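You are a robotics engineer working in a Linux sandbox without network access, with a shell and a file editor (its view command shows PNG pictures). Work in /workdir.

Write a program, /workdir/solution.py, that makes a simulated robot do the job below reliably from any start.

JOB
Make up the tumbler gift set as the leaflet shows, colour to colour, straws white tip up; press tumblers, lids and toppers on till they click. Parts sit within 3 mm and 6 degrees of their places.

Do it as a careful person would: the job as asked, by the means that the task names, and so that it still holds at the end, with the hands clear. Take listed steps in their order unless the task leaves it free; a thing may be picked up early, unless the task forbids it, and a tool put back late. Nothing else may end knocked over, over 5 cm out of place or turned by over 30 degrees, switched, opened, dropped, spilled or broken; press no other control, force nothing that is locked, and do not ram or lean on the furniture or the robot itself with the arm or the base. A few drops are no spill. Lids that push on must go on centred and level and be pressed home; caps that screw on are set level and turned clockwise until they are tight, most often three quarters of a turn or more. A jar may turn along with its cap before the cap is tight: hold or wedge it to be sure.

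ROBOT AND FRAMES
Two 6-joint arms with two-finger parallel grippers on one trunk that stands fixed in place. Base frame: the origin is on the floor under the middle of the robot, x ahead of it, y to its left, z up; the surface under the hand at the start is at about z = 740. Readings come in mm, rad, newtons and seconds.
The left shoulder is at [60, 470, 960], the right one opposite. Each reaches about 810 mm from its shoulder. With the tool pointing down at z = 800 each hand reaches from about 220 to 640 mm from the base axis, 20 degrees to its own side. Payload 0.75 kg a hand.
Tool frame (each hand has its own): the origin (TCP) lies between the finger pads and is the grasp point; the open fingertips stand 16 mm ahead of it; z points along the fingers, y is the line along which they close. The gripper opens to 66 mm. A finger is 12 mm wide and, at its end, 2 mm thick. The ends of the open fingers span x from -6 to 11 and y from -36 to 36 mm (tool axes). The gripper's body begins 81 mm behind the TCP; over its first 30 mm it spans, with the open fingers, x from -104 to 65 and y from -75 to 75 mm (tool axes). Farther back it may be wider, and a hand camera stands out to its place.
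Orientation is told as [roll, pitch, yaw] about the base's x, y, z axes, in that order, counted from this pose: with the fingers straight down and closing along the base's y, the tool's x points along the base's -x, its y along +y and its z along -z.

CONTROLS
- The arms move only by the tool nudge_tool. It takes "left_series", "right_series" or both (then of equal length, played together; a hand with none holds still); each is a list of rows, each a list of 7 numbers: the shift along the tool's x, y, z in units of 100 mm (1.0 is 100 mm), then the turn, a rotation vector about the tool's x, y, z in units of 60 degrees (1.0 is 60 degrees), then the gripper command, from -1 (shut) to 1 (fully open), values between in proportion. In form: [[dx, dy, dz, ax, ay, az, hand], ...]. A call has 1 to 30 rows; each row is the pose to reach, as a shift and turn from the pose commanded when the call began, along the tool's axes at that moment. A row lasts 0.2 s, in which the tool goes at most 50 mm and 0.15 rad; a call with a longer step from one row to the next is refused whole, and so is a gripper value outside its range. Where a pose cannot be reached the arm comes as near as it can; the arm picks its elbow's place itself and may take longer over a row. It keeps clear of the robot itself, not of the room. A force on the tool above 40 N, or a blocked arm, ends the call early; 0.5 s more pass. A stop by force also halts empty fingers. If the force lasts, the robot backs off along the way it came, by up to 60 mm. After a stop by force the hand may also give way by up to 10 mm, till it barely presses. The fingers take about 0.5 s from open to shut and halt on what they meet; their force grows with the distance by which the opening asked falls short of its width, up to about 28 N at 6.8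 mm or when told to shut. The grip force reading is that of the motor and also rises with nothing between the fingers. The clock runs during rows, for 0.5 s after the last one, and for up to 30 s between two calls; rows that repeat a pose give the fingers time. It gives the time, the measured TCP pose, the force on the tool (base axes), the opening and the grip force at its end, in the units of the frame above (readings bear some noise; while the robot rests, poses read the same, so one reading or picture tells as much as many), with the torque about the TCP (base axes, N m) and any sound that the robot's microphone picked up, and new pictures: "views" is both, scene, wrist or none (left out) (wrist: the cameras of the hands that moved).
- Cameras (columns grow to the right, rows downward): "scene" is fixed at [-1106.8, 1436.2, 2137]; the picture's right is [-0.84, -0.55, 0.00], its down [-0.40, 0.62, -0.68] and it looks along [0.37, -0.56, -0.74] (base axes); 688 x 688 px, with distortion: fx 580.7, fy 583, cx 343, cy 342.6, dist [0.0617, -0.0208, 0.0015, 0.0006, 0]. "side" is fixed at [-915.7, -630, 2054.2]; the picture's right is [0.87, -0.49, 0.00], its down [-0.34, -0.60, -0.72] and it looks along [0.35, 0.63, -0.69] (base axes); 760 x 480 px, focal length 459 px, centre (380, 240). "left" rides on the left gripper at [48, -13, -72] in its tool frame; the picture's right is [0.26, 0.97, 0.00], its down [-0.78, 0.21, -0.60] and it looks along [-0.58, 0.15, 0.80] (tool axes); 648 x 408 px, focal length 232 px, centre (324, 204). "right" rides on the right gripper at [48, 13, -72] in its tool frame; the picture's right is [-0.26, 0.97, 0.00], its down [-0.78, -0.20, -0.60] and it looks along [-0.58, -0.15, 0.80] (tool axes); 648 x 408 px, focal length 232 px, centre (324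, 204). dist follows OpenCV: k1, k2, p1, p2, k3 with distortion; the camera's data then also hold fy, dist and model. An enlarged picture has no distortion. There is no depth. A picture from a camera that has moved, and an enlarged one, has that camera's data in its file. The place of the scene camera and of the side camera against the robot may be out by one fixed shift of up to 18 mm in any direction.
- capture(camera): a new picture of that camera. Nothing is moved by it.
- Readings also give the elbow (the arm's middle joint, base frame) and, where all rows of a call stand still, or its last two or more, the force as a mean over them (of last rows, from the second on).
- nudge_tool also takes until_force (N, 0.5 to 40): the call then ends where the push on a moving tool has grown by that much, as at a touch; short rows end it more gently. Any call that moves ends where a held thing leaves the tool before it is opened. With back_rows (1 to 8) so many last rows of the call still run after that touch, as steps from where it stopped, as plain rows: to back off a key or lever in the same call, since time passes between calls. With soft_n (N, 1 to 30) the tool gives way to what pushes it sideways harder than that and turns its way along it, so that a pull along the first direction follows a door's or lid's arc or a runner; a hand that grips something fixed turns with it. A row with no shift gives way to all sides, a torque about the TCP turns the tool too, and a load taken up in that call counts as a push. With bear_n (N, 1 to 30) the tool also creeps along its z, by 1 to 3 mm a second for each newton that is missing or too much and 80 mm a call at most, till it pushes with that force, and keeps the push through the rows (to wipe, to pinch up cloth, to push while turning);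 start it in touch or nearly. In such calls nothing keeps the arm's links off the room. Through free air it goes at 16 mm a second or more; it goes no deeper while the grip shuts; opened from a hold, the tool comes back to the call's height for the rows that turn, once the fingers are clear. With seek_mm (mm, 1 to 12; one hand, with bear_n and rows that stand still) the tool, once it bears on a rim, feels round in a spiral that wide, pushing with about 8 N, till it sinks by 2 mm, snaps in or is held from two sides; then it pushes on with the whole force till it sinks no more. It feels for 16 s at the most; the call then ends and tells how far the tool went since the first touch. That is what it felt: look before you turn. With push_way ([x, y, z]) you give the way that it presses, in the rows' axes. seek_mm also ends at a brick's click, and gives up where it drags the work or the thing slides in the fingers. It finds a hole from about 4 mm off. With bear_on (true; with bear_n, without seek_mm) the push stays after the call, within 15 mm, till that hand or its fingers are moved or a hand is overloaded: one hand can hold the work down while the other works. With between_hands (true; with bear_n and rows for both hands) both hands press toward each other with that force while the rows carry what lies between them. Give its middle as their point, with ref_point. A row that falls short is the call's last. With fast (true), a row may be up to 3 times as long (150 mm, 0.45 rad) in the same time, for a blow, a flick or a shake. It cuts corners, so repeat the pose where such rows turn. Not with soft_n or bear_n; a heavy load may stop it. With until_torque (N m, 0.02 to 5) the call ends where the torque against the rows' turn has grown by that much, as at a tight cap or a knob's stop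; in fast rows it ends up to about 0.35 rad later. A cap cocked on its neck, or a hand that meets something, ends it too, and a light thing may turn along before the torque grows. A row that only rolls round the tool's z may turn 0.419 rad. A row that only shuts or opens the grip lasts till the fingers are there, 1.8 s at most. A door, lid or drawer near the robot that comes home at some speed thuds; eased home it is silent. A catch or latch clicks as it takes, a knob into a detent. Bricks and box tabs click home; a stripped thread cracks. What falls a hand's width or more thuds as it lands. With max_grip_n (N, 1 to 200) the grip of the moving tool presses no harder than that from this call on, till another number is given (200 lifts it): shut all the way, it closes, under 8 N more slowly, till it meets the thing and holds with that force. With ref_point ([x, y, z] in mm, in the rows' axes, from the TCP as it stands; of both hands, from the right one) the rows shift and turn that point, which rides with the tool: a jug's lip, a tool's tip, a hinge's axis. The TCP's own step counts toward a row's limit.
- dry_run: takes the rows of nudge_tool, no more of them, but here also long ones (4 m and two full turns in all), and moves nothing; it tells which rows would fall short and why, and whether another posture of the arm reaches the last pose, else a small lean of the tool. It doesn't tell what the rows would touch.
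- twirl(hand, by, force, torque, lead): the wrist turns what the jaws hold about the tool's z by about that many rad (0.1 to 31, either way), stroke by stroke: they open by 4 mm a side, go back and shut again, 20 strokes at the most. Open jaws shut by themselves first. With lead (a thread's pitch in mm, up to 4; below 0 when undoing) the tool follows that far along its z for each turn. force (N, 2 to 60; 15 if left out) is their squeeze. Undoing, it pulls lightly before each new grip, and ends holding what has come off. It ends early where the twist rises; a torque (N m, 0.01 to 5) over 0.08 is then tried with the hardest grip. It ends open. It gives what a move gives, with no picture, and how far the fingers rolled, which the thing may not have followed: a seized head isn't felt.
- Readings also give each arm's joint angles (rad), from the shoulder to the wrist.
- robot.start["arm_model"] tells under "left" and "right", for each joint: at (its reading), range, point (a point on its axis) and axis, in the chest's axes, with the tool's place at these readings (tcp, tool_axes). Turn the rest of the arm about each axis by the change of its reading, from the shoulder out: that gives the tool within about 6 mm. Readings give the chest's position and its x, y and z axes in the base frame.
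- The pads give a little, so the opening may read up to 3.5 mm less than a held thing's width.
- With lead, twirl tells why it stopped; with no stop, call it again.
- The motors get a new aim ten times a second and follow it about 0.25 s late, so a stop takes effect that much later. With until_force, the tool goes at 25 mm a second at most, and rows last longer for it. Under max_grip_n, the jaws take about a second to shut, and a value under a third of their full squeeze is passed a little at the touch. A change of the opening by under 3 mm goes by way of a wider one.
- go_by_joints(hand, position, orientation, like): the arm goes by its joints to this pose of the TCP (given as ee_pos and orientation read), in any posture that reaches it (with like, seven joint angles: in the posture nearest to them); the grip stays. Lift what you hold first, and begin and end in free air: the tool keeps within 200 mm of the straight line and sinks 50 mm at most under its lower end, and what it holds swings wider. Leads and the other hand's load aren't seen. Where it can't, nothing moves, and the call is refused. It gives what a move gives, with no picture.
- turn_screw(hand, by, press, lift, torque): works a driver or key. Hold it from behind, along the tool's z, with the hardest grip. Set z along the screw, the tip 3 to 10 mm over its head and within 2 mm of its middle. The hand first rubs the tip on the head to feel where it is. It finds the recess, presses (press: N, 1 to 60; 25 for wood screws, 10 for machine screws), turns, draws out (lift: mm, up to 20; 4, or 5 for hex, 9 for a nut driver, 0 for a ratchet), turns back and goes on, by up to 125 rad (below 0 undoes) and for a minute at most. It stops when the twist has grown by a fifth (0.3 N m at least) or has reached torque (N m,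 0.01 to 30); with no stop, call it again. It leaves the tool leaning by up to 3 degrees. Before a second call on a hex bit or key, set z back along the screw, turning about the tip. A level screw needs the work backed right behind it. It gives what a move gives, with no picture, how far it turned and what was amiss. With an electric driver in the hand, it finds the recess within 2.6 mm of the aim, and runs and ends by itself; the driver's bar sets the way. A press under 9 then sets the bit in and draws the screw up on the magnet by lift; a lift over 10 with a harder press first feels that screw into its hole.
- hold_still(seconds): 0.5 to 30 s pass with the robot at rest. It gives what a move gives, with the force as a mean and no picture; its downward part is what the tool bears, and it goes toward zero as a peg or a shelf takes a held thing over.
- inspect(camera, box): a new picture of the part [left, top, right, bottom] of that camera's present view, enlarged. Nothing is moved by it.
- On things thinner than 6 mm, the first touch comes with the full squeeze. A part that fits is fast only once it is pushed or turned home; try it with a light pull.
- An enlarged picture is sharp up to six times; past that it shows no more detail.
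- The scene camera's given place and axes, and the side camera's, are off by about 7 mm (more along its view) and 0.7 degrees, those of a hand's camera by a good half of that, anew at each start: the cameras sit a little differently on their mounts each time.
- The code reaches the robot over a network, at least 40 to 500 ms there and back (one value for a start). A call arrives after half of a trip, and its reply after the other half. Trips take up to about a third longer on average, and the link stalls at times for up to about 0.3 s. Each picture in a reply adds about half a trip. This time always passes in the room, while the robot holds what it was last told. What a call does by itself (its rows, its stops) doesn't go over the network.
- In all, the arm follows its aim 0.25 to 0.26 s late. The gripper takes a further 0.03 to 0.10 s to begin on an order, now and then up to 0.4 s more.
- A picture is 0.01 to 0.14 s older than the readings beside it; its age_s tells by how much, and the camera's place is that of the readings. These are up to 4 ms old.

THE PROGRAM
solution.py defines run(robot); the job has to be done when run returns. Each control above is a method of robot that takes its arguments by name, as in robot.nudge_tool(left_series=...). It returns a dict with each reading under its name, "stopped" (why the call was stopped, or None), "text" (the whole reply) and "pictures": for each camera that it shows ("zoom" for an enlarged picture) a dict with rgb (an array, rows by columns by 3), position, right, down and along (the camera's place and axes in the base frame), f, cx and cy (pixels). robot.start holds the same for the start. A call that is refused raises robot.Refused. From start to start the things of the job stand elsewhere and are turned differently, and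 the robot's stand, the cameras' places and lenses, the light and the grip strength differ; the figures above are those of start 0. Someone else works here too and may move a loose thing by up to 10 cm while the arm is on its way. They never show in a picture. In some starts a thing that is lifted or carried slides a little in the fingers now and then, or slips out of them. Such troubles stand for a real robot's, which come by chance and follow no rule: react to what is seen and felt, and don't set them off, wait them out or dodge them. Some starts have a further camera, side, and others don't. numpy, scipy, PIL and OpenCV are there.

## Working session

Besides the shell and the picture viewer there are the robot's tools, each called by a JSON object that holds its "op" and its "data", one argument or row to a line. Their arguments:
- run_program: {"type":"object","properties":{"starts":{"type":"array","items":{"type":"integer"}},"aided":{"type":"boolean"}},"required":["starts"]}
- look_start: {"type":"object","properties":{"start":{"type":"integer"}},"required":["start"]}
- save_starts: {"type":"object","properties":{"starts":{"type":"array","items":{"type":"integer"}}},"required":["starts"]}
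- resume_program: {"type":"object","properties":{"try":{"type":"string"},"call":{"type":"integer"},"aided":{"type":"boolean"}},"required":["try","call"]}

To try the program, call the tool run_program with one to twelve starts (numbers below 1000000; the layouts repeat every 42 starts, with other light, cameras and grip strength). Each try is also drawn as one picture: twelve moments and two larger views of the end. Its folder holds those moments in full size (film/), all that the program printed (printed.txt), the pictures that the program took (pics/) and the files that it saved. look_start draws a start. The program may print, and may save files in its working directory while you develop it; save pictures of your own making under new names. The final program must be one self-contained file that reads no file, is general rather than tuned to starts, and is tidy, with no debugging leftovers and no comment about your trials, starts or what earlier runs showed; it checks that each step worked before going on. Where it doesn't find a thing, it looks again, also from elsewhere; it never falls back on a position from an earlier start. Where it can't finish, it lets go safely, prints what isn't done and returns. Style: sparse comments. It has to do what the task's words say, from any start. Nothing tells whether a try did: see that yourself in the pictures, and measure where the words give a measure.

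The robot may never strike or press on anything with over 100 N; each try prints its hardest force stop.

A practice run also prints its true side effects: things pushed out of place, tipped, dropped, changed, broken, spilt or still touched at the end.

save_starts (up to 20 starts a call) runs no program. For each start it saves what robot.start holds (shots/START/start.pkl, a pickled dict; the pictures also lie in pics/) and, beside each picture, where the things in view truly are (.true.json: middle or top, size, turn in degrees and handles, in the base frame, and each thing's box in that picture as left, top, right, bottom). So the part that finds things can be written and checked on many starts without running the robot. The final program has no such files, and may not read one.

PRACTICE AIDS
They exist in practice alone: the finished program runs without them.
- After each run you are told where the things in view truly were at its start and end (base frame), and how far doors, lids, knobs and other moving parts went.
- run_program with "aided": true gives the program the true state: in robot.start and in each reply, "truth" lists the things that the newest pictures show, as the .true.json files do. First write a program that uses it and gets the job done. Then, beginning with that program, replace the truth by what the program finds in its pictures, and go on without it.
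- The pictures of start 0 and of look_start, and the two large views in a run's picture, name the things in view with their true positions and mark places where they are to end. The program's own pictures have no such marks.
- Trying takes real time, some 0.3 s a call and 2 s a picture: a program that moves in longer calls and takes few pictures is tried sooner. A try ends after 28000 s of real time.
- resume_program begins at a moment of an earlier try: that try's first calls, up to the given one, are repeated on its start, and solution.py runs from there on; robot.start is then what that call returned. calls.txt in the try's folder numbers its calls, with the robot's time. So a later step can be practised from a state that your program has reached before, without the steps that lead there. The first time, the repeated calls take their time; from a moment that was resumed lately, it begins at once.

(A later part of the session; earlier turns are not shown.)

```bash
cd /workdir; cat dev/src/6_scout.py dev/src/7_plan.py
```

```text
# ---------------------------------------------------------------- looking for the parts

KINDS = ('boot', 'tumbler', 'lid', 'straw', 'topper')

# Where the survey looks: x, y outward from the middle of the bench, heading outward and slope.
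MIDDLE = 70.0
SURVEY = ((620, 30, -20, 65), (390, 0, -30, 65), (400, 130, 0, 50), (380, 380, 45, 50), (390, 260, -15, 65),
          (620, 270, -8, 65), (560, 330, 0, 50), (620, 510, 8, 65), (390, 510, 10, 65), (400, 400, -35, 50))


def overhead(heading, slope, distance):
    return lambda h, s, reach, gaze: ((wrapped(h - heading) / 0.35) ** 2 + ((s - slope) / 0.16) ** 2
                                      + ((reach - distance) / 60) ** 2 + ((gaze - 0.3) / 0.1) ** 2)


def sideways(heading, slope, avoid):
    return lambda h, s, reach, gaze: (7 * np.cos(h - heading) ** 2 + ((s - slope) / 0.2) ** 2
                                      + ((reach - 210) / 80) ** 2 + ((gaze - 0.5) / 0.25) ** 2
                                      + sum(3 * ramp(abs(wrapped(h - old)), 0.6, 0.15) for old in avoid))


def surround(points, reach):
    return (np.reshape(points, (-1, 1, 3)) + reach * np.vstack([np.eye(3), -np.eye(3)])).reshape(-1, 3)


class Scout(Pilot):
    """Finds the stand and the parts, at the start and whenever one is not where it was."""

    def __init__(self, robot):
        super().__init__(robot)
        self.stand = self.world.add('stand', COLOURS)
        self.parts = {(kind, colour): self.world.add(kind, colour) for kind in KINDS for colour in COLOURS}
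        self.sockets = {colour: self.world.add('socket', colour) for colour in COLOURS}
        self.first_views, self.first_scene = [], []

    def glance(self, arm, point, wish, subjects=()):
        """A picture of a point, if the arm is free and can get one."""
        if self.held(arm):
            return []
        self.park(self.other(arm))
        q = self.vantage(arm, point, wish)[1]
        if q is None:
            return []
        arm.jaws = OPEN
        self.travel(arm, q)
        view = self.picture(arm, subjects)
        DBG.look(self, view, [])  #D
        return [view]

    def sweep(self, turn=0.0):
        views = []
        for arm in self.arms:
            for x, y, heading, slope in SURVEY:
                wish = overhead(-arm.side * (heading + turn) * DEG, slope * DEG, 370 + 4 * (65 - slope))
                views += self.glance(arm, np.array([x, MIDDLE - arm.side * y, TABLE]), wish)
        return views

    def revisit(self, views, count):
        """Fit what is known to earlier pictures, then place their cameras by the result."""
        for view in views:
            self.world.drift(view.arm, view.q, 400)
            self.world.aim(view)
            self.align(view, count)
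        for view in views:
            self.world.drift(view.arm, view.q, 4000)
            self.world.aim(view)

    def place_stand(self, views):
        world, stand = self.world, self.stand
        sightings = [find_stand(view) for view in views]
        order = np.argsort([-sighting[0] for sighting in sightings])
        score, colours, middle, yaw = sightings[order[0]]
        if score > 0.4:
            stand.colour, stand.pieces = colours, pieces_of('stand', colours)
            world.put(stand, np.r_[middle[:2], TABLE], spin(2, yaw), [30, 30, 0.1, 0.05, 0.05, 6])
            self.revisit([views[i] for i in order], 1)

    def identify(self, views, things, sure=0.3):
        """Place the things that the pictures show standing, the clearest first; return the doubtful ones."""
        world, doubtful = self.world, {}
        for least in (0.52, sure, sure):
            solids = self.solids()
            for thing in [thing for thing in things if thing.p is None]:
                field = votes(views, thing.kind, thing.colour, solids)
                for other in world.known():
                    if not other.holder and other.kind != 'socket':
                        field[norm((GROUND - world.pose(other)[0])[..., :2]) < 0.8 * (other.radius + thing.radius)] = 0
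                score, spot = doubtful[thing] = peaks(field, 1)[0]
                if score > (least if thing.kind == 'tumbler' else least + 0.1):
                    DBG.note(f'  found {thing} {score:.2f}', spot)  #D
                    world.put(thing, spot, np.eye(3), [4, 4, 2, 1, 1, 0])
                    if thing.kind == 'straw':
                        world.tie(self.sockets[thing.colour], thing, spot, [0.5, 0.5, 0.5, 0, 0, 0])
        self.revisit(views, 8)
        return {thing: spot for thing, (score, spot) in doubtful.items() if thing.p is None and score > 0.1}

    def solids(self, margin=0.0):
        return [self.world.solid(thing, margin) for thing in self.world.known() if not thing.holder]

    def circle(self, point, distance=380.0, subjects=()):
        """Pictures of a point from several sides."""
        free = sorted((arm for arm in self.arms if not self.held(arm)), key=lambda arm: norm(point - shoulder(arm.side)))
        sides = [(arm, turn) for arm in free[:1] for turn in (-65, 0, 65)]
        sides += [(arm, 0) for arm in free[1:] if norm(point - shoulder(arm.side)) < 560 + distance]
        slope = (55 if point[2] < TABLE + 100 else 35) * DEG
        return [view for arm, turn in sides for view in self.glance(
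            arm, point, overhead(bearing(point - shoulder(arm.side)) + turn * DEG, slope, distance), subjects)]

    def survey(self):
        world, things = self.world, list(self.parts.values())
        for arm in self.arms:
            world.find_mount(world.view(arm, self.robot.start['pictures'][arm.name]))
            self.driver.jump(arm, self.raised(arm, arm.q, CRUISE))
        views = []
        for turn in (0, 30):
            views += self.sweep(turn)
            if self.stand.p is None:
                self.place_stand(views)
            if self.stand.p is None:
                continue
            for thing, spot in self.identify(views, things).items():
                closer = self.circle(spot)
                self.revisit(closer, 4)
                self.identify(closer, [thing], 0.22)
            if all(thing.p is not None for thing in things):
                break
        if self.stand.p is None:
            raise Mishap('the gift stand was not found')
        self.terrain = Terrain.carved(views, self.solids(4))
        self.first_views, self.first_scene = views, world.scene()

    def sightings(self, thing, views, near):
        """Where the pictures show a part's colour that was not there at first, the likeliest place first."""
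        traces, voxels = Traces(thing, views, near, self.world.scene()), Terrain.VOXELS[:, :, :40]
        shown = traces.share(voxels, 5) > 0.6
        if any(other is thing for other, *_ in self.first_scene):
            shown[shown] = Traces(thing, self.first_views, near, self.first_scene).share(voxels[shown], 7) < 0.6
        found = [traces.poses(blob)[0] for blob in blobs(voxels, shown)[:6] if self.clearance(blob).min() < 25]
        found = [(rating - min(norm((middle - near)[:2]) / 2000, 0.2), middle, axis) for rating, middle, axis in found
                 if min(norm((middle - shoulder(side))[:2]) for side in (-1, 1)) < 740]
        DBG.note('  sightings', *[f'{r:.2f} {m} {a}' for r, m, a in found])  #D
        return [(middle, axis) for rating, middle, axis in sorted(found, key=lambda pose: -pose[0]) if rating > 0.33]

    def adopt(self, thing, views, poses):
        """Give a part whichever of these poses its outline fits best, if any."""
        world = self.world
        x, P, best = world.x, world.P, (0, None)
        for rating, middle, axis in poses:
            world.x, world.P = x.copy(), P.copy()
            world.put(thing, middle - axis * thing.height / 2, frame(axis), [3, 3, 3] + [min(8, 300 / thing.height)] * 3,
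                      pivot=thing.height / 2)
            fits = []
            for view in views * 2:
                world.drift(view.arm, view.q, 400)
                fits.append(world.fit(view, thing))
            merit = sum(fit.seen * (2 * fit.share - 1) for fit in fits[len(views):])
            DBG.note(f'  pose {rating:.2f} merit {merit:.0f}', world.point(thing, thing.height / 2), world.pose(thing)[1][:, 2], [f'{f.seen} {f.share:.2f}' for f in fits[len(views):]])  #D
            if merit > best[0] and sum(map(matches, fits[len(views):])) > 1:
                best = merit, (world.x, world.P, thing.p, thing.R)
        world.x, world.P, thing.p, thing.R = best[1] or (x, P, None, None)

    def scrutinise(self, thing, views, middle, axis):
        """Take close pictures of a sighting and settle from them how the part lies."""
        ends = middle + np.outer([-0.5, 0.5], axis) * thing.height
        closer = self.circle(middle, 200 + thing.height / 2, surround(ends, thing.radius + 20))
        self.revisit(closer, 3)
        around = middle + np.outer(np.linspace(-0.2, 0.2, 9), axis) * thing.height
        self.adopt(thing, closer, Traces(thing, closer + views, middle, self.world.scene()).poses(around))

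    def search(self, thing, top=0.0):
        """Look for a thing about where it was, then all over the bench."""
        near = self.world.pose(self.stand)[0] if thing.last is None else np.r_[thing.last[:2], TABLE]
        self.cautions = [Block(*near[:2], max(top, TRAY_FLOOR + thing.height) + 30, 150)]
        try:
            for pictures in (lambda: self.circle(near), self.sweep):
                views = pictures()
                self.revisit(views, 4)
                if views and thing is self.stand:
                    self.place_stand(views)
                for middle, axis in self.sightings(thing, views, near)[:2] if views and thing is not self.stand else ():
                    if thing.p is None:
                        self.scrutinise(thing, views, middle, axis)
                if thing.p is not None:
                    DBG.located(self, thing)  #D
                    return
        finally:
            self.cautions = []
        raise Mishap(f'the {thing} was not found')


# ---------------------------------------------------------------- choosing how to take hold

# seat: height of the part's underside on what takes it; entry: how far it goes into that;
# width: what the jaws meet; berth: their opening about it; press: the force that clicks it on;
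# tips: how high the fingertips stay on a standing part; least: how high they must be to put it on;
# fallen: where along its axis a part that does not stand is gripped.
Handling = namedtuple('Handling', 'onto seat entry width berth press mass tips least fallen')
HANDLING = {
    'boot': Handling('stand', 22, 8, 60, 66, 0, 0.03, [14], 9, [13, 18]),
    'tumbler': Handling('boot', 4, 22, 53, 66, 16, 0.15, [104], 40, [45, 80]),
    'lid': Handling('tumbler', 122, 8, 54, 66, 16, 0.02, [10.8], 5.5, [13.2]),
    'straw': Handling('lid', -110, 128, 8, 30, 0, 0.0, [146, 106], 131, [150, 112, 70, 30]),
    'topper': Handling('straw', 155, 10, 23, 44, 12, 0.0, [11], 2, [16]),
}
TILTS = np.arange(-70, 70.1, 10) * DEG
ATTITUDES = Rotation.random(2500, random_state=0).as_matrix()

# A grip is the hand's tilt against the part's axis and the height of the grasp point on that axis.
Grips = namedtuple('Grips', 'tilt height')
Hold = namedtuple('Hold', 'arm height R')
Plan = namedtuple('Plan', 'cost hold spot meeting taker', defaults=(None, None, None, None))


def overhang(tilt):
    """How far the fingertips reach below the grasp point."""
    return 4 * np.cos(tilt) + 5.5 * abs(np.sin(tilt))


def about_grip(points, R, height):
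    """Points of a hand in the frame of the part that it holds."""
    return (points - GRIP) @ np.swapaxes(R, -1, -2) + UP * np.asarray(height)[..., None, None]


def grips_on(thing, standing=True):
    handling = HANDLING[thing.kind]
    choices = (TILTS, handling.tips) if standing else (YAWS, handling.fallen)
    tilt, height = (a.ravel() for a in np.meshgrid(*choices))
    height = height + standing * overhang(tilt)
    body = about_grip(block_points(1), attitude(0, tilt), height)
    beyond = abs(body[..., 2] - thing.height / 2) - thing.height / 2
    clear = np.maximum(norm(body[..., :2]) - thing.radius, beyond).min(1) > 12
    return Grips(tilt[clear], height[clear])


def grip_cost(thing, grips):
    """How ill each grip suits standing the part up and putting it on."""
    tilt = grips.tilt / DEG
    if thing.kind == 'straw':
        cost = np.where(tilt < 0, 2 + abs(tilt) / 25, ((tilt - 15) / 30) ** 2)
    else:
        cost = ((tilt - 10) / 22) ** 2
    high = grips.height - overhang(grips.tilt) >= HANDLING[thing.kind].least
    return np.where(high & (abs(tilt) < (76 if thing.kind == 'straw' else 66)), cost, np.inf)


def rise(point, R, gap, floor):
    """How far a grasp point must be raised for the fingertips to stay on top of the floor."""
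    return np.maximum(floor - 0.7 - point[..., 2] - (R[..., 2, :] @ (finger_points(gap)[:20] - GRIP).T).min(-1), 0)


class Planner(Scout):
    """Picks the arm and its grip for each part, and a change of grip where one will not do."""

    def base_of(self, thing):
        return self.stand if thing.kind == 'boot' else self.parts[HANDLING[thing.kind].onto, thing.colour]

    def mouth(self, thing):
        """The middle of the opening or tip at which the part goes onto its base."""
        base, handling = self.base_of(thing), HANDLING[thing.kind]
        p, R = self.world.pose(base)
        x = next(piece.x for piece in base.pieces if base is not self.stand or piece.paint == thing.colour)
        return p + R @ [x, 0, handling.seat + handling.entry]

    def seat(self, thing):
        """Where the middle of the part's underside belongs."""
        return self.mouth(thing) - UP * HANDLING[thing.kind].entry

    def grip_of(self, thing):
        p, R = self.world.local(thing)
        return Grips(np.array([np.arctan2(-R[0, 2], -R[2, 2])]), np.array([(GRIP - p) @ R[:, 2]]))

    def awkwardness(self, arm, points, R, gap, lifts, ignore):
        """Cost of each grasp point and attitude of the hand; inf where it cannot be taken."""
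        cost = np.zeros(R.shape[:-2])
        for lift in lifts:
            q = self.world.joints(arm, points + lift - R @ GRIP, R)
            effort = strain(q)
            fit = np.isfinite(cost + effort)
            cost[~fit] = np.inf
            if not fit.any():
                break
            chain = self.world.chain(arm, q[fit])
            fingers, body, links = placed(chain, finger_points(gap)), placed(chain, arm.body), link_points(chain)
            near = distances(fingers, self.blocks(ignore)).min(-1)
            rest = np.minimum(self.clearance(body, [t for t in ignore if not t.seated]).min(-1),
                              self.clearance(links).min(-1) - LINK_RADIUS)
            tight = (8 * ramp(near, 10, 1) ** 2 + 10 * ramp(rest, 22, 4) ** 2
                     + 4 * ramp(self.terrain.clearance(fingers).min(-1), 6, -12)
                     + 8 * ramp(self.terrain.clearance(body).min(-1), 25, -25))
            cost[fit] = np.where((near > 1) & (rest > 4), np.maximum(cost[fit], effort[fit] + tight), np.inf)
        return cost

    def ground_costs(self, arm, thing, grips, foot, axes=np.eye(3), floor=0.0):
        """Costs, by grip and yaw, of holding a part that rests with these axes on `foot`."""
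        berth = HANDLING[thing.kind].berth
        R = axes @ attitude(YAWS, grips.tilt[:, None])
        points = foot + axes[:, 2] * grips.height[:, None, None]
        raised = rise(points, R, berth, floor)
        cost = self.awkwardness(arm, points + raised[..., None] * UP, R, berth, (0, 50 * UP), (thing,))
        return np.where((raised < 3) & (abs(R[..., 2, 1]) < 0.2), cost + raised + 8 * abs(R[..., 2, 1]), np.inf)

    def seat_costs(self, arm, thing, grips):
        handling = HANDLING[thing.kind]
        ignore = (thing,) if thing.kind == 'boot' else (thing, self.base_of(thing))
        return self.awkwardness(arm, self.seat(thing) + UP * grips.height[:, None, None],
                                attitude(YAWS, grips.tilt[:, None]), min(handling.width + 12, OPEN),
                                (0, (handling.entry + 28) * UP), ignore)

    def choices(self, thing):
        """The grips to be had on a part as it lies or is held, and for each arm their costs and holds."""
        if thing.holder:
            grips = self.grip_of(thing)
            return grips, {arm: (np.array([0 if arm is thing.holder else np.inf]), [None]) for arm in self.arms}
        foot, R = self.world.pose(thing)
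        standing = self.world.stands(thing)
        grips, axes, options = grips_on(thing, standing), np.eye(3) if standing else frame(R[:, 2]), {}
        foot = foot + (R[:, 2] - axes[:, 2]) * grips.height[0]
        R = axes @ attitude(YAWS, grips.tilt[:, None])
        for arm in self.arms:
            costs = self.ground_costs(arm, thing, grips, foot, axes, self.world.solid(thing)[:, 2].min())
            for hold in thing.tried:
                costs += 2.5 * (hold.arm is arm) * ramp((R * hold.R).sum((-1, -2)), 2.4, 3)
            options[arm] = costs.min(1), [Hold(arm, grips.height[i], R[i, k]) for i, k in enumerate(costs.argmin(1))]
        return grips, options

    def free_spots(self, thing, rating, count):
        """The best rated places where a part can stand on bare ground with room about it."""
        spots = Terrain.SPOTS.reshape(-1, 3)
        room = distances(spots, [block._replace(top=np.inf) for block in self.blocks([thing])]) - thing.radius
        bare = self.terrain.bare_around().ravel() - thing.radius
        cost = np.where((room > 14) & (bare > 7), rating(spots) + 3 * ramp(room, 60, 14) + ramp(bare, 25, 7), np.inf)
        found = []
        while len(found) < count and np.isfinite(cost.min()):
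            found.append(spots[cost.argmin()])
            cost[norm(spots - found[-1]) < 45] = np.inf
        return found

    def plan(self, thing):
        grips, options = self.choices(thing)
        plans = []
        for arm, (costs, holds) in options.items():
            total = costs + self.seat_costs(arm, thing, grips).min(1) + grip_cost(thing, grips)
            plans.append(Plan(total.min(), holds[total.argmin()]))
        fresh = grips_on(thing)
        for detours, beyond in ((self.relays, 8), (self.handovers, 8 if thing.kind == 'straw' else 22)):
            if min(plan.cost for plan in plans) > beyond + 4 * thing.counts['regrips']:
                onward = {arm: self.seat_costs(arm, thing, fresh).min(1) + grip_cost(thing, fresh) for arm in self.arms}
                plans += [plan._replace(cost=plan.cost + 4 * thing.counts['regrips'])
                          for plan in detours(thing, grips, options, onward)]
        best = min(plans, key=lambda plan: plan.cost)
        if not np.isfinite(best.cost):
            raise Mishap(f'the {thing} is out of reach')
        return best

    def relays(self, thing, grips, options, onward):
        """Plans that stand the part on the bench on the way and take it anew."""
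        if thing.kind == 'straw':
            return []
        leaning = grip_cost(thing, grips)
        first = min(self.arms, key=lambda arm: (options[arm][0] + leaning).min())
        second = min(self.arms, key=lambda arm: onward[arm].min())
        costs, holds = options[first]

        def stretch(spots):
            return sum(np.maximum(norm((spots - shoulder(arm.side))[:, :2]) - 530, 0) ** 2 for arm in (first, second)) / 3000

        plans = []
        for spot in self.free_spots(thing, stretch, 8 * np.isfinite(costs + leaning).any()):
            out = costs + leaning + self.ground_costs(first, thing, grips, spot).min(1)
            on = (onward[second] + self.ground_costs(second, thing, grips_on(thing), spot).min(1)).min()
            plans.append(Plan(2 + max(out.min(), on) + 0.4 * min(out.min(), on), holds[out.argmin()], spot))
        return plans

    def handovers(self, thing, grips, options, onward):
        """Plans that pass the part from hand to hand in the air."""
        plans, fresh = [], grips_on(thing)
        again = grip_cost(thing, fresh)
        if thing.kind == 'straw':
            again = np.where(np.isfinite(again), np.inf, 0)
        for giver, (costs, holds) in options.items():
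            later = np.minimum(onward[self.other(giver)], 14 + again)
            meetings = self.meetings(giver, thing) if np.isfinite(costs).any() else None
            for i in np.argsort(costs)[:min(np.isfinite(costs).sum(), 16)]:
                given = Grips(grips.tilt[i], grips.height[i])
                pairs = self.crowding(giver, thing, given, fresh) + later[:, None]
                plan = self.meet(giver, thing, given, fresh, pairs, *meetings)
                plans.append(plan._replace(cost=2 + 0.5 * costs[i] + plan.cost, hold=holds[i]))
        return plans

    def meetings(self, giver, thing):
        """Costs, grasp points and attitudes with which an arm can hold a part out to the other."""
        spots = np.array(list(itertools.product((300, 380, 460), (-70, 0, 70), (850, 930, 1030))), float)
        room = np.minimum(self.clearance(spots, [thing]), self.terrain.clearance(spots))
        cost = np.where(room > 55, (spots[:, 2] - 850) / 120, np.inf)[:, None]
        cost = cost + 0.6 * strain(inverse(giver.side, spots[:, None] - ATTITUDES @ GRIP, ATTITUDES))
        spot, turn = np.nonzero(cost < 5)
        keep = np.random.default_rng(0).permutation(len(spot))[:1500]
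        spots, R = spots[spot[keep]], ATTITUDES[turn[keep]]
        cost = self.awkwardness(giver, spots, R, HANDLING[thing.kind].berth, (0, -80 * R[..., 2]), [thing])
        cost = 0.6 * cost + (spots[:, 2] - 850) / 120
        return cost[cost < 6], spots[cost < 6], R[cost < 6]

    def crowding(self, giver, thing, given, fresh):
        """Cost of a second hand on a held part, by its grip and its yaw about the part."""
        fingers, taker = finger_points(HANDLING[thing.kind].berth), self.other(giver)
        trees = [cKDTree(about_grip(points, attitude(0, given.tilt), given.height)) for points in (fingers, giver.body)]
        R, spare = attitude(YAWS, fresh.tilt[:, None]), np.inf
        for points, margins in ((fingers, (8, 20)), (taker.body, (20, 26))):
            points = about_grip(points, R, fresh.height[:, None])
            for tree, margin in zip(trees, margins):
                spare = np.minimum(spare, tree.query(points, distance_upper_bound=margin + 12)[0].min(-1) - margin)
        return np.where(spare > 0, 4 * ramp(spare, 12, 0), np.inf)

    def meet(self, giver, thing, given, fresh, pairs, costs, spots, R):
        """The best meeting of the hands for one grip of the giver."""
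        taker, berth = self.other(giver), HANDLING[thing.kind].berth
        grip, yaw = np.unravel_index(np.argsort(pairs, axis=None)[:min(np.isfinite(pairs).sum(), 40)], pairs.shape)
        if not len(grip) or not len(costs):
            return Plan(np.inf)
        axes = (R @ attitude(0, given.tilt).T)[:, None]
        points = spots[:, None] + axes[..., 2] * (fresh.height[grip] - given.height)[:, None]
        taking = axes @ attitude(YAWS[yaw], fresh.tilt[grip])
        ends = spots[:, None] + axes[..., 2] * (np.linspace(0, thing.height, 5) - given.height)[:, None]
        costs = costs + 10 * ramp(self.clearance(ends, [thing]).min(1) - thing.radius, 30, 0)
        costs = costs[:, None] + pairs[grip, yaw]
        rough = costs + 0.6 * strain(inverse(taker.side, points - taking @ GRIP, taking))
        best = np.unravel_index(np.argsort(rough, axis=None)[:60], rough.shape)
        total = costs[best] + 0.6 * self.awkwardness(taker, points[best], taking[best], berth,
                                                     (0, -80 * taking[best][..., 2]), [thing])
        i, k = (index[total.argmin()] for index in best)
        return Plan(total.min(), meeting=(spots[i], R[i]), taker=Hold(taker, fresh.height[grip[k]], taking[i, k]))
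```

```bash
cd /workdir; cat dev/src/8_job.py
```

```text
# ---------------------------------------------------------------- handling a part


class Astray(Mishap):
    def __init__(self, thing):
        super().__init__(f'the {thing} is not where it was')
        self.thing = thing


def about(point, reach):
    return [point + [x, y, 0] for x, y in ((reach, 0), (-reach, 0), (0, reach), (0, -reach))]


class Handler(Planner):
    """Takes, passes on, puts on and lets go of parts, checking each move by eye."""

    def span(self, thing, low, high, margin):
        ends = [self.world.point(thing, z) for z in (max(low, 0), min(high, thing.height))]
        across = self.world.pose(thing)[1][:, :2].T * (thing.radius + margin)
        return [end + way * side for end in ends for side in across for way in (1, -1)]

    def servo(self, arm, goal, tolerance, tries=3):
        """Correct the hand until the readings put the grasp point at the goal."""
        for _ in range(tries):
            point, R = goal()
            miss = self.grip_pose(arm)[0] - point
            DBG.note('  servo', miss)  #D
            if norm(miss * [1, 1, 0.5]) < tolerance:
                break
            self.line(arm, point, R)

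    def take(self, hold, thing):
        """Close in on a part, watching it, and grip it."""
        world, arm, handling = self.world, hold.arm, HANDLING[thing.kind]
        standing = world.stands(thing)
        way = -hold.R[:, 2] if thing.holder else unit(UP - hold.R[:, 1] * hold.R[2, 1])
        tips = (finger_points(handling.berth) - GRIP) @ hold.R.T + world.point(thing, hold.height)
        off = np.clip((world.solid(thing) @ way).max() - (tips @ way).min() + 5, 15, 70)

        def goal(distance):
            point, axis, jaws = world.point(thing, hold.height), world.pose(thing)[1][:, 2], hold.R[:, 1]
            skew = axis @ jaws
            R = swing(jaws, unit(jaws - axis * skew * (abs(skew) > 3 * DEG))) @ hold.R
            floor = 0 if thing.holder else world.solid(thing)[:, 2].min()
            return point + UP * rise(point, R, handling.berth, floor) + distance * way, R

        def sight(spread, lean):
            if not thing.holder:
                world.loosen(thing, [spread, spread, 0.2 * spread, lean, lean, 1.5 * lean], hold.height)
            subjects = self.span(thing, (hold.height - 50) * standing, thing.height, 8 + 2 * spread)
            if not matches(self.look(arm, [thing], subjects)[thing]):
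                raise Astray(thing)

        thing.tried.append(hold)
        arm.jaws = handling.berth
        self.travel(arm, self.reading_for(arm, *goal(off + 28)))
        sight(3.0, 3.0 if thing.kind in ('lid', 'topper') else 0.7)
        self.retreats[arm] = goal(off + 20)[0]
        self.line(arm, *goal(off))
        sight(0.7, 0.3)
        self.servo(arm, lambda: goal(off), (handling.berth - handling.width) / 4.5)
        self.line(arm, *goal(0), step=7)
        sight(0.7, 0.3)
        self.servo(arm, lambda: goal(0), 1.6, 2)
        self.driver.grip(arm, 0, 5)
        DBG.note('  gap', arm.gap, DBG.force(arm))  #D
        if not -5 < arm.gap - handling.width < 3:
            raise Mishap(f'the jaws missed the {thing}')
        at, axes = world.tool(arm)
        point, R = axes.T @ (world.point(thing, hold.height) - at), axes.T @ world.pose(thing)[1]
        R = swing(R[:, 2], unit(R[:, 2] * [1, 0, 1])) @ R
        spread = [1.2, 0.5, 1.2, 1.2, 2.5, 1.2]
        world.put(thing, point * [1, 0, 1] - R[:, 2] * hold.height, R, spread, arm, hold.height)
        thing.grasped, arm.payload = hold.height, handling.mass
        thing.tried.pop()

    def check_hold(self, thing):
        if thing.holder.gap < HANDLING[thing.kind].width - 5:
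            raise Mishap(f'the {thing} has slipped out')

    def pick(self, hold, thing):
        arm = hold.arm
        lift = 48 if thing.kind == 'straw' and self.world.stands(thing) else 28
        self.park(self.other(arm))
        self.take(hold, thing)
        self.driver.clicked = False
        point, R = self.grip_pose(arm)
        self.retreats[arm] = point + UP * lift
        self.line(arm, point + UP * lift, R, free=False)
        self.check_hold(thing)
        self.look(arm, [thing])

    def over(self, thing, foot, yaw):
        """The grasp point and tool axes that stand the held part upright on `foot`."""
        p, axes = self.world.local(thing)
        R = attitude(yaw, self.grip_of(thing).tilt[0])
        R = swing(R @ axes[:, 2], UP) @ R
        return foot + R @ (GRIP - p), R

    def release(self, thing):
        arm, (p, R) = thing.holder, self.world.pose(thing)
        self.driver.grip(arm, HANDLING[thing.kind].width + 16)
        self.world.put(thing, p, R, [1.5, 1.5, 2.0, 1.0, 1.0, 0])
        arm.payload = 0.0
        point, axes = self.grip_pose(arm)
        self.retreats[arm] = np.r_[point[:2], self.world.solid(thing)[:, 2].max() + 32]
        self.regain(arm)
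        self.line(arm, self.retreats[arm], axes, free=False)

    def set_down(self, thing, spot):
        world, arm = self.world, thing.holder
        yaw = YAWS[self.ground_costs(arm, thing, self.grip_of(thing), spot).argmin()]
        self.park(self.other(arm))
        self.travel(arm, self.reading_for(arm, *self.over(thing, spot + 36 * UP, yaw)))
        self.check_hold(thing)
        world.loosen(thing, [1.0, 0.2, 1.0, 0.4, 1.5, 0.4], thing.grasped)
        self.look(arm, [thing])
        self.retreats[arm] = self.grip_pose(arm)[0]
        self.line(arm, *self.over(thing, spot - 2 * UP, yaw), step=6, free=False)
        self.release(thing)
        world.put(thing, np.r_[world.pose(thing)[0][:2], spot[2]], np.eye(3), [2, 2, 2, 1, 1, 0])
        if not matches(self.look(arm, [thing])[thing]):
            raise Astray(thing)

    def put_aside(self, thing):
        """Let go of a part that cannot go on now: stand it on free ground, or else lower it as it is held."""
        arm, grip, here = thing.holder, self.grip_of(thing), self.world.pose(thing)[0]
        spots = self.free_spots(thing, lambda spots: norm(spots - (here + shoulder(arm.side)) / 2) / 100, 6)
        places = [self.world.pose(socket)[0] for socket in self.sockets.values()
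                  if socket.p is not None and socket.colour == thing.colour] if thing.kind == 'straw' else spots
        for spot in places:
            if np.isfinite(self.ground_costs(arm, thing, grip, spot).min()):
                return self.set_down(thing, spot)
        for spot in spots[:1]:
            R = attitude(bearing(spot - shoulder(arm.side)), 0)
            point = spot + UP * (3 - ((self.hull(arm) - GRIP) @ R[2]).min())
            self.travel(arm, self.reading_for(arm, point + 40 * UP, R))
            self.line(arm, point, R, step=6, free=False)
        self.release(thing)
        self.world.forget(thing)

    def hand_over(self, thing, meeting, hold):
        giver, handling = thing.holder, HANDLING[thing.kind]
        self.park(hold.arm)
        self.travel(giver, self.reading_for(giver, *meeting))
        self.check_hold(thing)
        self.world.loosen(thing, [1, 0.3, 1, 0.5, 3, 0.5], thing.grasped)
        self.look(giver, [thing])
        self.take(hold, thing)
        del self.retreats[hold.arm]
        point, R = self.grip_pose(giver)
        self.retreats[giver] = point - 70 * R[:, 2]
        giver.payload = 0.0
        self.driver.grip(giver, handling.berth + 6)
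        self.line(giver, self.retreats[giver], R, free=False)
        self.check_hold(thing)
        self.look(hold.arm, [thing])

    def observe(self, thing, avoid):
        """Bring the free arm's camera to where it best sees how the held part stands over its base."""
        observer, base, point = self.other(thing.holder), self.base_of(thing), self.mouth(thing) + 8 * UP
        heading = self.world.doubt(thing, base, point)[1]
        slope = (38 if thing.kind in ('boot', 'tumbler') else 28) * DEG
        cost, q = self.vantage(observer, point, sideways(heading, slope, avoid), (thing, base))
        DBG.note(f'  observe cost {cost:.1f} doubt {self.world.doubt(thing, base, point)[0]:.1f} at {heading / DEG:.0f}')  #D
        if q is not None:
            avoid.append(bearing(point - self.world.camera(observer, q)[0]))
            if abs(q - observer.q).max() > 0.05:
                self.travel(observer, q)

    def watchers(self, arm):
        return [each for each in (arm, self.other(arm)) if each not in self.parked]

    def sight(self, thing):
        """See the held part and its base with both cameras; tell whether all that was seen fitted."""
        base, mouth = self.base_of(thing), self.mouth(thing)
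        self.check_hold(thing)
        subjects = self.span(thing, 0, 50 if thing.kind == 'straw' else thing.height, 6)
        subjects += about(mouth, max(thing.radius, base.radius) + 8) + about(mouth - 35 * UP, 8)
        fits = [self.look(arm, [base, thing], subjects) for arm in self.watchers(thing.holder)]
        for each in (base, thing):
            seen = [fit[each] for fit in fits if fit[each].seen >= 15]
            if seen and not any(map(matches, seen)):
                raise Astray(each)
        return all(map(matches, fits[-1].values()))

    def unsettle(self, thing, spread):
        """What a part goes onto may have shifted a little."""
        below = [self.parts[kind, thing.colour] for kind in KINDS[:KINDS.index(thing.kind)]]
        self.world.jostle(below or [self.stand], spread)
        self.world.loosen(self.base_of(thing), np.array([0.3, 0.3, 0.1, 0.15, 0.15, 0.3]) * spread)
        if thing.kind == 'topper':
            self.world.loosen(below[-1], [0, 0, 0, spread, spread, 0], 120)

    def insert(self, thing):
        """Line the held part up over its base with both cameras, and put it on."""
        world, arm, handling, base = self.world, thing.holder, HANDLING[thing.kind], self.base_of(thing)
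        yaw = YAWS[self.seat_costs(arm, thing, self.grip_of(thing)).argmin()]

        def goal(lift):
            return self.over(thing, self.mouth(thing) + UP * lift, yaw)

        def line_up():
            self.bound_for = {arm: [self.reading_for(arm, *goal(-share * handling.entry)) for share in (0.5, 1)]}
            try:
                for _ in range(3):
                    self.observe(thing, thing.vantages)
                    if self.sight(thing) and world.doubt(thing, base, self.mouth(thing))[0] < 0.85:
                        break
            finally:
                self.bound_for = {}

        self.park(self.other(arm))
        self.travel(arm, self.reading_for(arm, *goal(26)))
        self.retreats[arm] = goal(26)[0]
        self.check_hold(thing)
        for attempt in range(3):
            world.loosen(thing, np.array([1.0, 0.2, 1.0, 0.4, 1.5, 0.4]) * (1 + thing.counts['mishaps'] / 2), thing.grasped)
            self.unsettle(thing, 0.8)
            if attempt:
                self.line(arm, *goal(16), step=7, free=False)
            self.look(arm, [base, thing])
            if attempt != 1:
                line_up()
            self.line(arm, *goal(9), step=7)
            self.sight(thing)
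            self.line(arm, *goal(3.5), step=5)
            self.servo(arm, lambda: goal(3.5), 1.1, 4)
            DBG.state(self, thing, 'above')  #D
            point, R = goal(-5.5)
            self.line(arm, point, R, step=4, free=False)
            DBG.state(self, thing, 'in')  #D
            if self.driver.clicked or self.grip_pose(arm)[0][2] - point[2] < 3.2:
                return self.send_home(thing, yaw)
        raise Mishap(f'the {thing} does not go in')

    def send_home(self, thing, yaw):
        """Lower a part that has entered, press it until it clicks, and let go of it centred."""
        arm, handling = thing.holder, HANDLING[thing.kind]
        if not self.driver.clicked:
            point, R = self.over(thing, self.seat(thing) - 1.5 * UP, yaw)
            self.line(arm, point, R, step=5 if handling.entry < 50 else 12, free=False)
            DBG.state(self, thing, 'down')  #D
        if handling.press and not self.driver.clicked:
            thing.counts['pushes'] += 1
            self.driver.push(arm, handling.press * np.array([0.6, 1, 1.5]))
            DBG.state(self, thing, 'pressed')  #D
        if handling.press:
            level = self.grip_pose(arm)[0][2] + 0.3
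            point, R = self.over(thing, self.centre(thing), yaw)
            self.line(arm, np.r_[point[:2], level], R, free=False)
        self.release(thing)
        self.unsettle(thing, 0.8)
        self.settle(thing, 2.0, 2.5)
        subjects = self.span(thing, handling.entry, thing.height, 10) + about(self.mouth(thing) - 30 * UP, 10)
        fits = [self.look(each, [self.base_of(thing), thing], subjects)[thing] for each in self.watchers(arm)]
        DBG.state(self, thing, 'left')  #D
        if not any(map(matches, fits)):
            raise Astray(thing)

    def reseat(self, thing):
        """Take hold of a part that is on its base but not right, and send it home again."""
        grips = grips_on(thing)
        costs = {arm: self.seat_costs(arm, thing, grips) + grip_cost(thing, grips)[:, None] for arm in self.arms}
        arm = min(self.arms, key=lambda arm: costs[arm].min())
        i, k = np.unravel_index(costs[arm].argmin(), costs[arm].shape)
        thing.counts['reseats'] += 1
        self.park(self.other(arm))
        self.take(Hold(arm, grips.height[i], attitude(YAWS[k], grips.tilt[i])), thing)
        self.send_home(thing, YAWS[k])

    def centre(self, thing):
        """The part's seat, or for a topper where that is when its straw stands upright."""
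        seat = self.seat(thing)
        return np.r_[self.mouth(self.base_of(thing))[:2], seat[2]] if thing.kind == 'topper' else seat

    def settle(self, thing, slack, lean):
        entry = HANDLING[thing.kind].entry
        self.world.tie(thing, self.base_of(thing), self.seat(thing), [slack, slack, slack, lean, lean, 0], entry)


# ---------------------------------------------------------------- the job


class Job(Handler):
    """Works through the parts in the leaflet's order, taking stock after every mishap."""

    def __init__(self, robot):
        super().__init__(robot)
        self.upset = self.suspect = False

    def misfit(self, thing):
        """How far a part is beside and above its seat, and how far it leans."""
        p, R = self.world.pose(thing)
        high = p[2] - self.seat(thing)[2]
        off = p + R[:, 2] * max(HANDLING[thing.kind].entry - high, 0) - self.mouth(thing)
        return norm(off[:2]), high, np.arccos(np.clip(R[2, 2], -1, 1)) / DEG

    def entered(self, thing):
        aside, high, lean = self.misfit(thing)
        if self.driver.clicked:
            return aside < 15 and abs(high) < 15 and lean < 30
        return aside < 3.5 and -5 < high < HANDLING[thing.kind].entry - 2 and lean < 12

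    def is_home(self, thing):
        aside, high, lean = self.misfit(thing)
        DBG.note(f'home? {thing} aside {aside:.1f} high {high:.1f} lean {lean:.1f}', self.driver.clicked, self.world.point(thing, thing.height / 2) - self.centre(thing))  #D
        if self.driver.clicked:
            off = self.world.point(thing, thing.height / 2) - self.centre(thing)
            return thing.kind != 'topper' or norm(off[:2]) < 1.9 or thing.counts['reseats'] > 1
        if HANDLING[thing.kind].press:
            return thing.counts['pushes'] > 1 and aside < 2 and high < 1.2 and lean < 3
        return aside < 2.5 and high < 2.8 and (lean < 4.5 or thing.kind == 'straw')

    def locate(self, thing):
        """Find a part again: on its base if it was last there, else on the bench."""
        middle = self.seat(thing) + UP * thing.height / 2
        if thing.last is not None and norm((thing.last - middle)[:2]) < 25:
            top = middle + UP * max(thing.height / 2 - 40, 0)
            views = self.circle(top, 230, surround(top, thing.radius + 45))
            self.unsettle(thing, 1.5)
            self.revisit(views, 4)
            self.adopt(thing, views, [(1, middle + lift * UP, UP) for lift in (0, 8)])
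            DBG.located(self, thing)  #D
        if thing.p is None:
            self.search(thing)

    def step(self, thing):
        """Take a part one step nearer to its place."""
        if thing.p is None:
            return self.locate(thing)
        if not thing.holder and self.entered(thing):
            if self.is_home(thing):
                return self.accept(thing)
            if self.driver.clicked or thing.kind == 'straw' or thing.counts['pushes'] < 2 and thing.kind != 'boot':
                return self.reseat(thing)
        plan = self.plan(thing)
        DBG.plan(self, thing, plan)  #D
        if not thing.holder:
            self.pick(plan.hold, thing)
        elif plan.taker:
            thing.counts['regrips'] += 1
            self.hand_over(thing, plan.meeting, plan.taker)
        elif plan.spot is not None:
            thing.counts['regrips'] += 1
            self.set_down(thing, plan.spot)
        else:
            self.insert(thing)

    def accept(self, thing):
        if thing.kind not in ('straw', 'topper'):
            self.settle(thing, 0.6 if thing.kind == 'boot' else 0.3, 0.3)
        thing.seated = True

    def review(self):
        """Look the stand and all that is on it over from several sides, and give up what is not there."""
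        world, stand = self.world, self.stand
        seated = [thing for thing in self.parts.values() if thing.seated]
        points = np.vstack([world.solid(thing) for thing in [stand] + seated])
        views = self.circle((points.min(0) + points.max(0)) / 2, 340, points)

        def verdict(thing):
            fits = []
            for view in views:
                world.drift(view.arm, view.q, 400)
                fits.append(world.fit(view, thing))
            DBG.note(f'  review {thing}', [f'{f.seen} {f.share:.2f} {f.surprise:.0f}' for f in fits])  #D
            return 'there' if any(map(matches, fits)) else 'gone' if any(fit.seen >= 15 for fit in fits) else 'hidden'

        world.jostle([stand] + seated, 2.0)
        verdicts = {thing: verdict(thing) for thing in [stand] + seated}
        if verdicts[stand] == 'gone' and 'there' not in verdicts.values():
            return self.follow_stand(seated)
        for thing in seated:
            if not (thing.kind == 'boot' or self.base_of(thing).seated) or verdicts[thing] == 'gone':
                print(f'the {thing} is not seen in its place')
                world.forget(thing)

    def follow_stand(self, seated):
        """Find the stand anew, and what was on it with it."""
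        tops = max([TABLE + 30] + [self.world.solid(thing)[:, 2].max() for thing in seated])
        before = self.stand.p, self.stand.R
        for thing in [self.stand] + seated:
            self.world.forget(thing)
        try:
            self.search(self.stand, tops)
        finally:
            if self.stand.p is None:
                self.stand.p, self.stand.R = before
            for thing in seated:
                self.settle(thing, 1.0, 1.0)
                thing.seated = True

    def take_stock(self):
        """After a mishap: open the hands that hold nothing loose, and draw them back."""
        for arm in sorted(self.arms, key=lambda arm: self.held(arm) is not None):
            thing = self.held(arm)
            if thing and arm.gap < HANDLING[thing.kind].width - 5:
                DBG.note(f'dropped {thing}', self.world.pose(thing)[0])  #D
                self.world.forget(thing)
                arm.payload = 0.0
            elif thing and thing.clicked:
                self.release(thing)
            if not self.held(arm) and arm.jaws < arm.gap + 3:
                self.driver.grip(arm, arm.gap + 16)
            self.regain(arm)
            if arm in self.retreats:
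                self.line(arm, self.retreats.pop(arm), self.grip_pose(arm)[1], free=False)

    def next_part(self):
        for kind in KINDS:
            things = [thing for colour in COLOURS for thing in [self.parts[kind, colour]]
                      if not thing.seated and (kind == 'boot' or self.base_of(thing).seated)
                      and thing.counts['steps'] < 30 and thing.counts['mishaps'] < 7]
            if things:
                return max(things, key=lambda thing: (
                    thing.counts['steps'], min(norm(self.seat(thing) - shoulder(side)) for side in (-1, 1))))

    def attempt(self, action, thing=None):
        """Run an action, after putting right what the last one left; tell whether it went through."""
        try:
            if self.upset:
                self.upset = False
                self.take_stock()
            for arm in self.arms:
                if self.held(arm) not in (None, thing):
                    self.put_aside(self.held(arm))
            if self.suspect:
                self.suspect = False
                self.review()
            else:
                action()
            return True
        except (Mishap, ValueError) as mishap:
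            print(mishap)
            DBG.mishap(thing, mishap)  #D
            self.upset = True
            if isinstance(mishap, Astray) and not mishap.thing.holder:
                self.suspect = mishap.thing.seated or mishap.thing is self.stand
                if not self.suspect:
                    self.world.forget(mishap.thing)
            return False

    def assemble(self):
        for _ in range(2):
            if self.stand.p is None:
                self.attempt(self.survey)
        for _ in range(2 * (self.stand.p is not None)):
            while thing := self.next_part():
                self.driver.clicked = thing.clicked
                thing.counts['steps'] += 1
                thing.counts['mishaps'] += not self.attempt(lambda: self.step(thing), thing)
                thing.clicked = self.driver.clicked
            if self.attempt(self.review) and not self.next_part():
                break
        for arm in self.arms * 2:
            self.attempt(lambda: self.park(arm))
```

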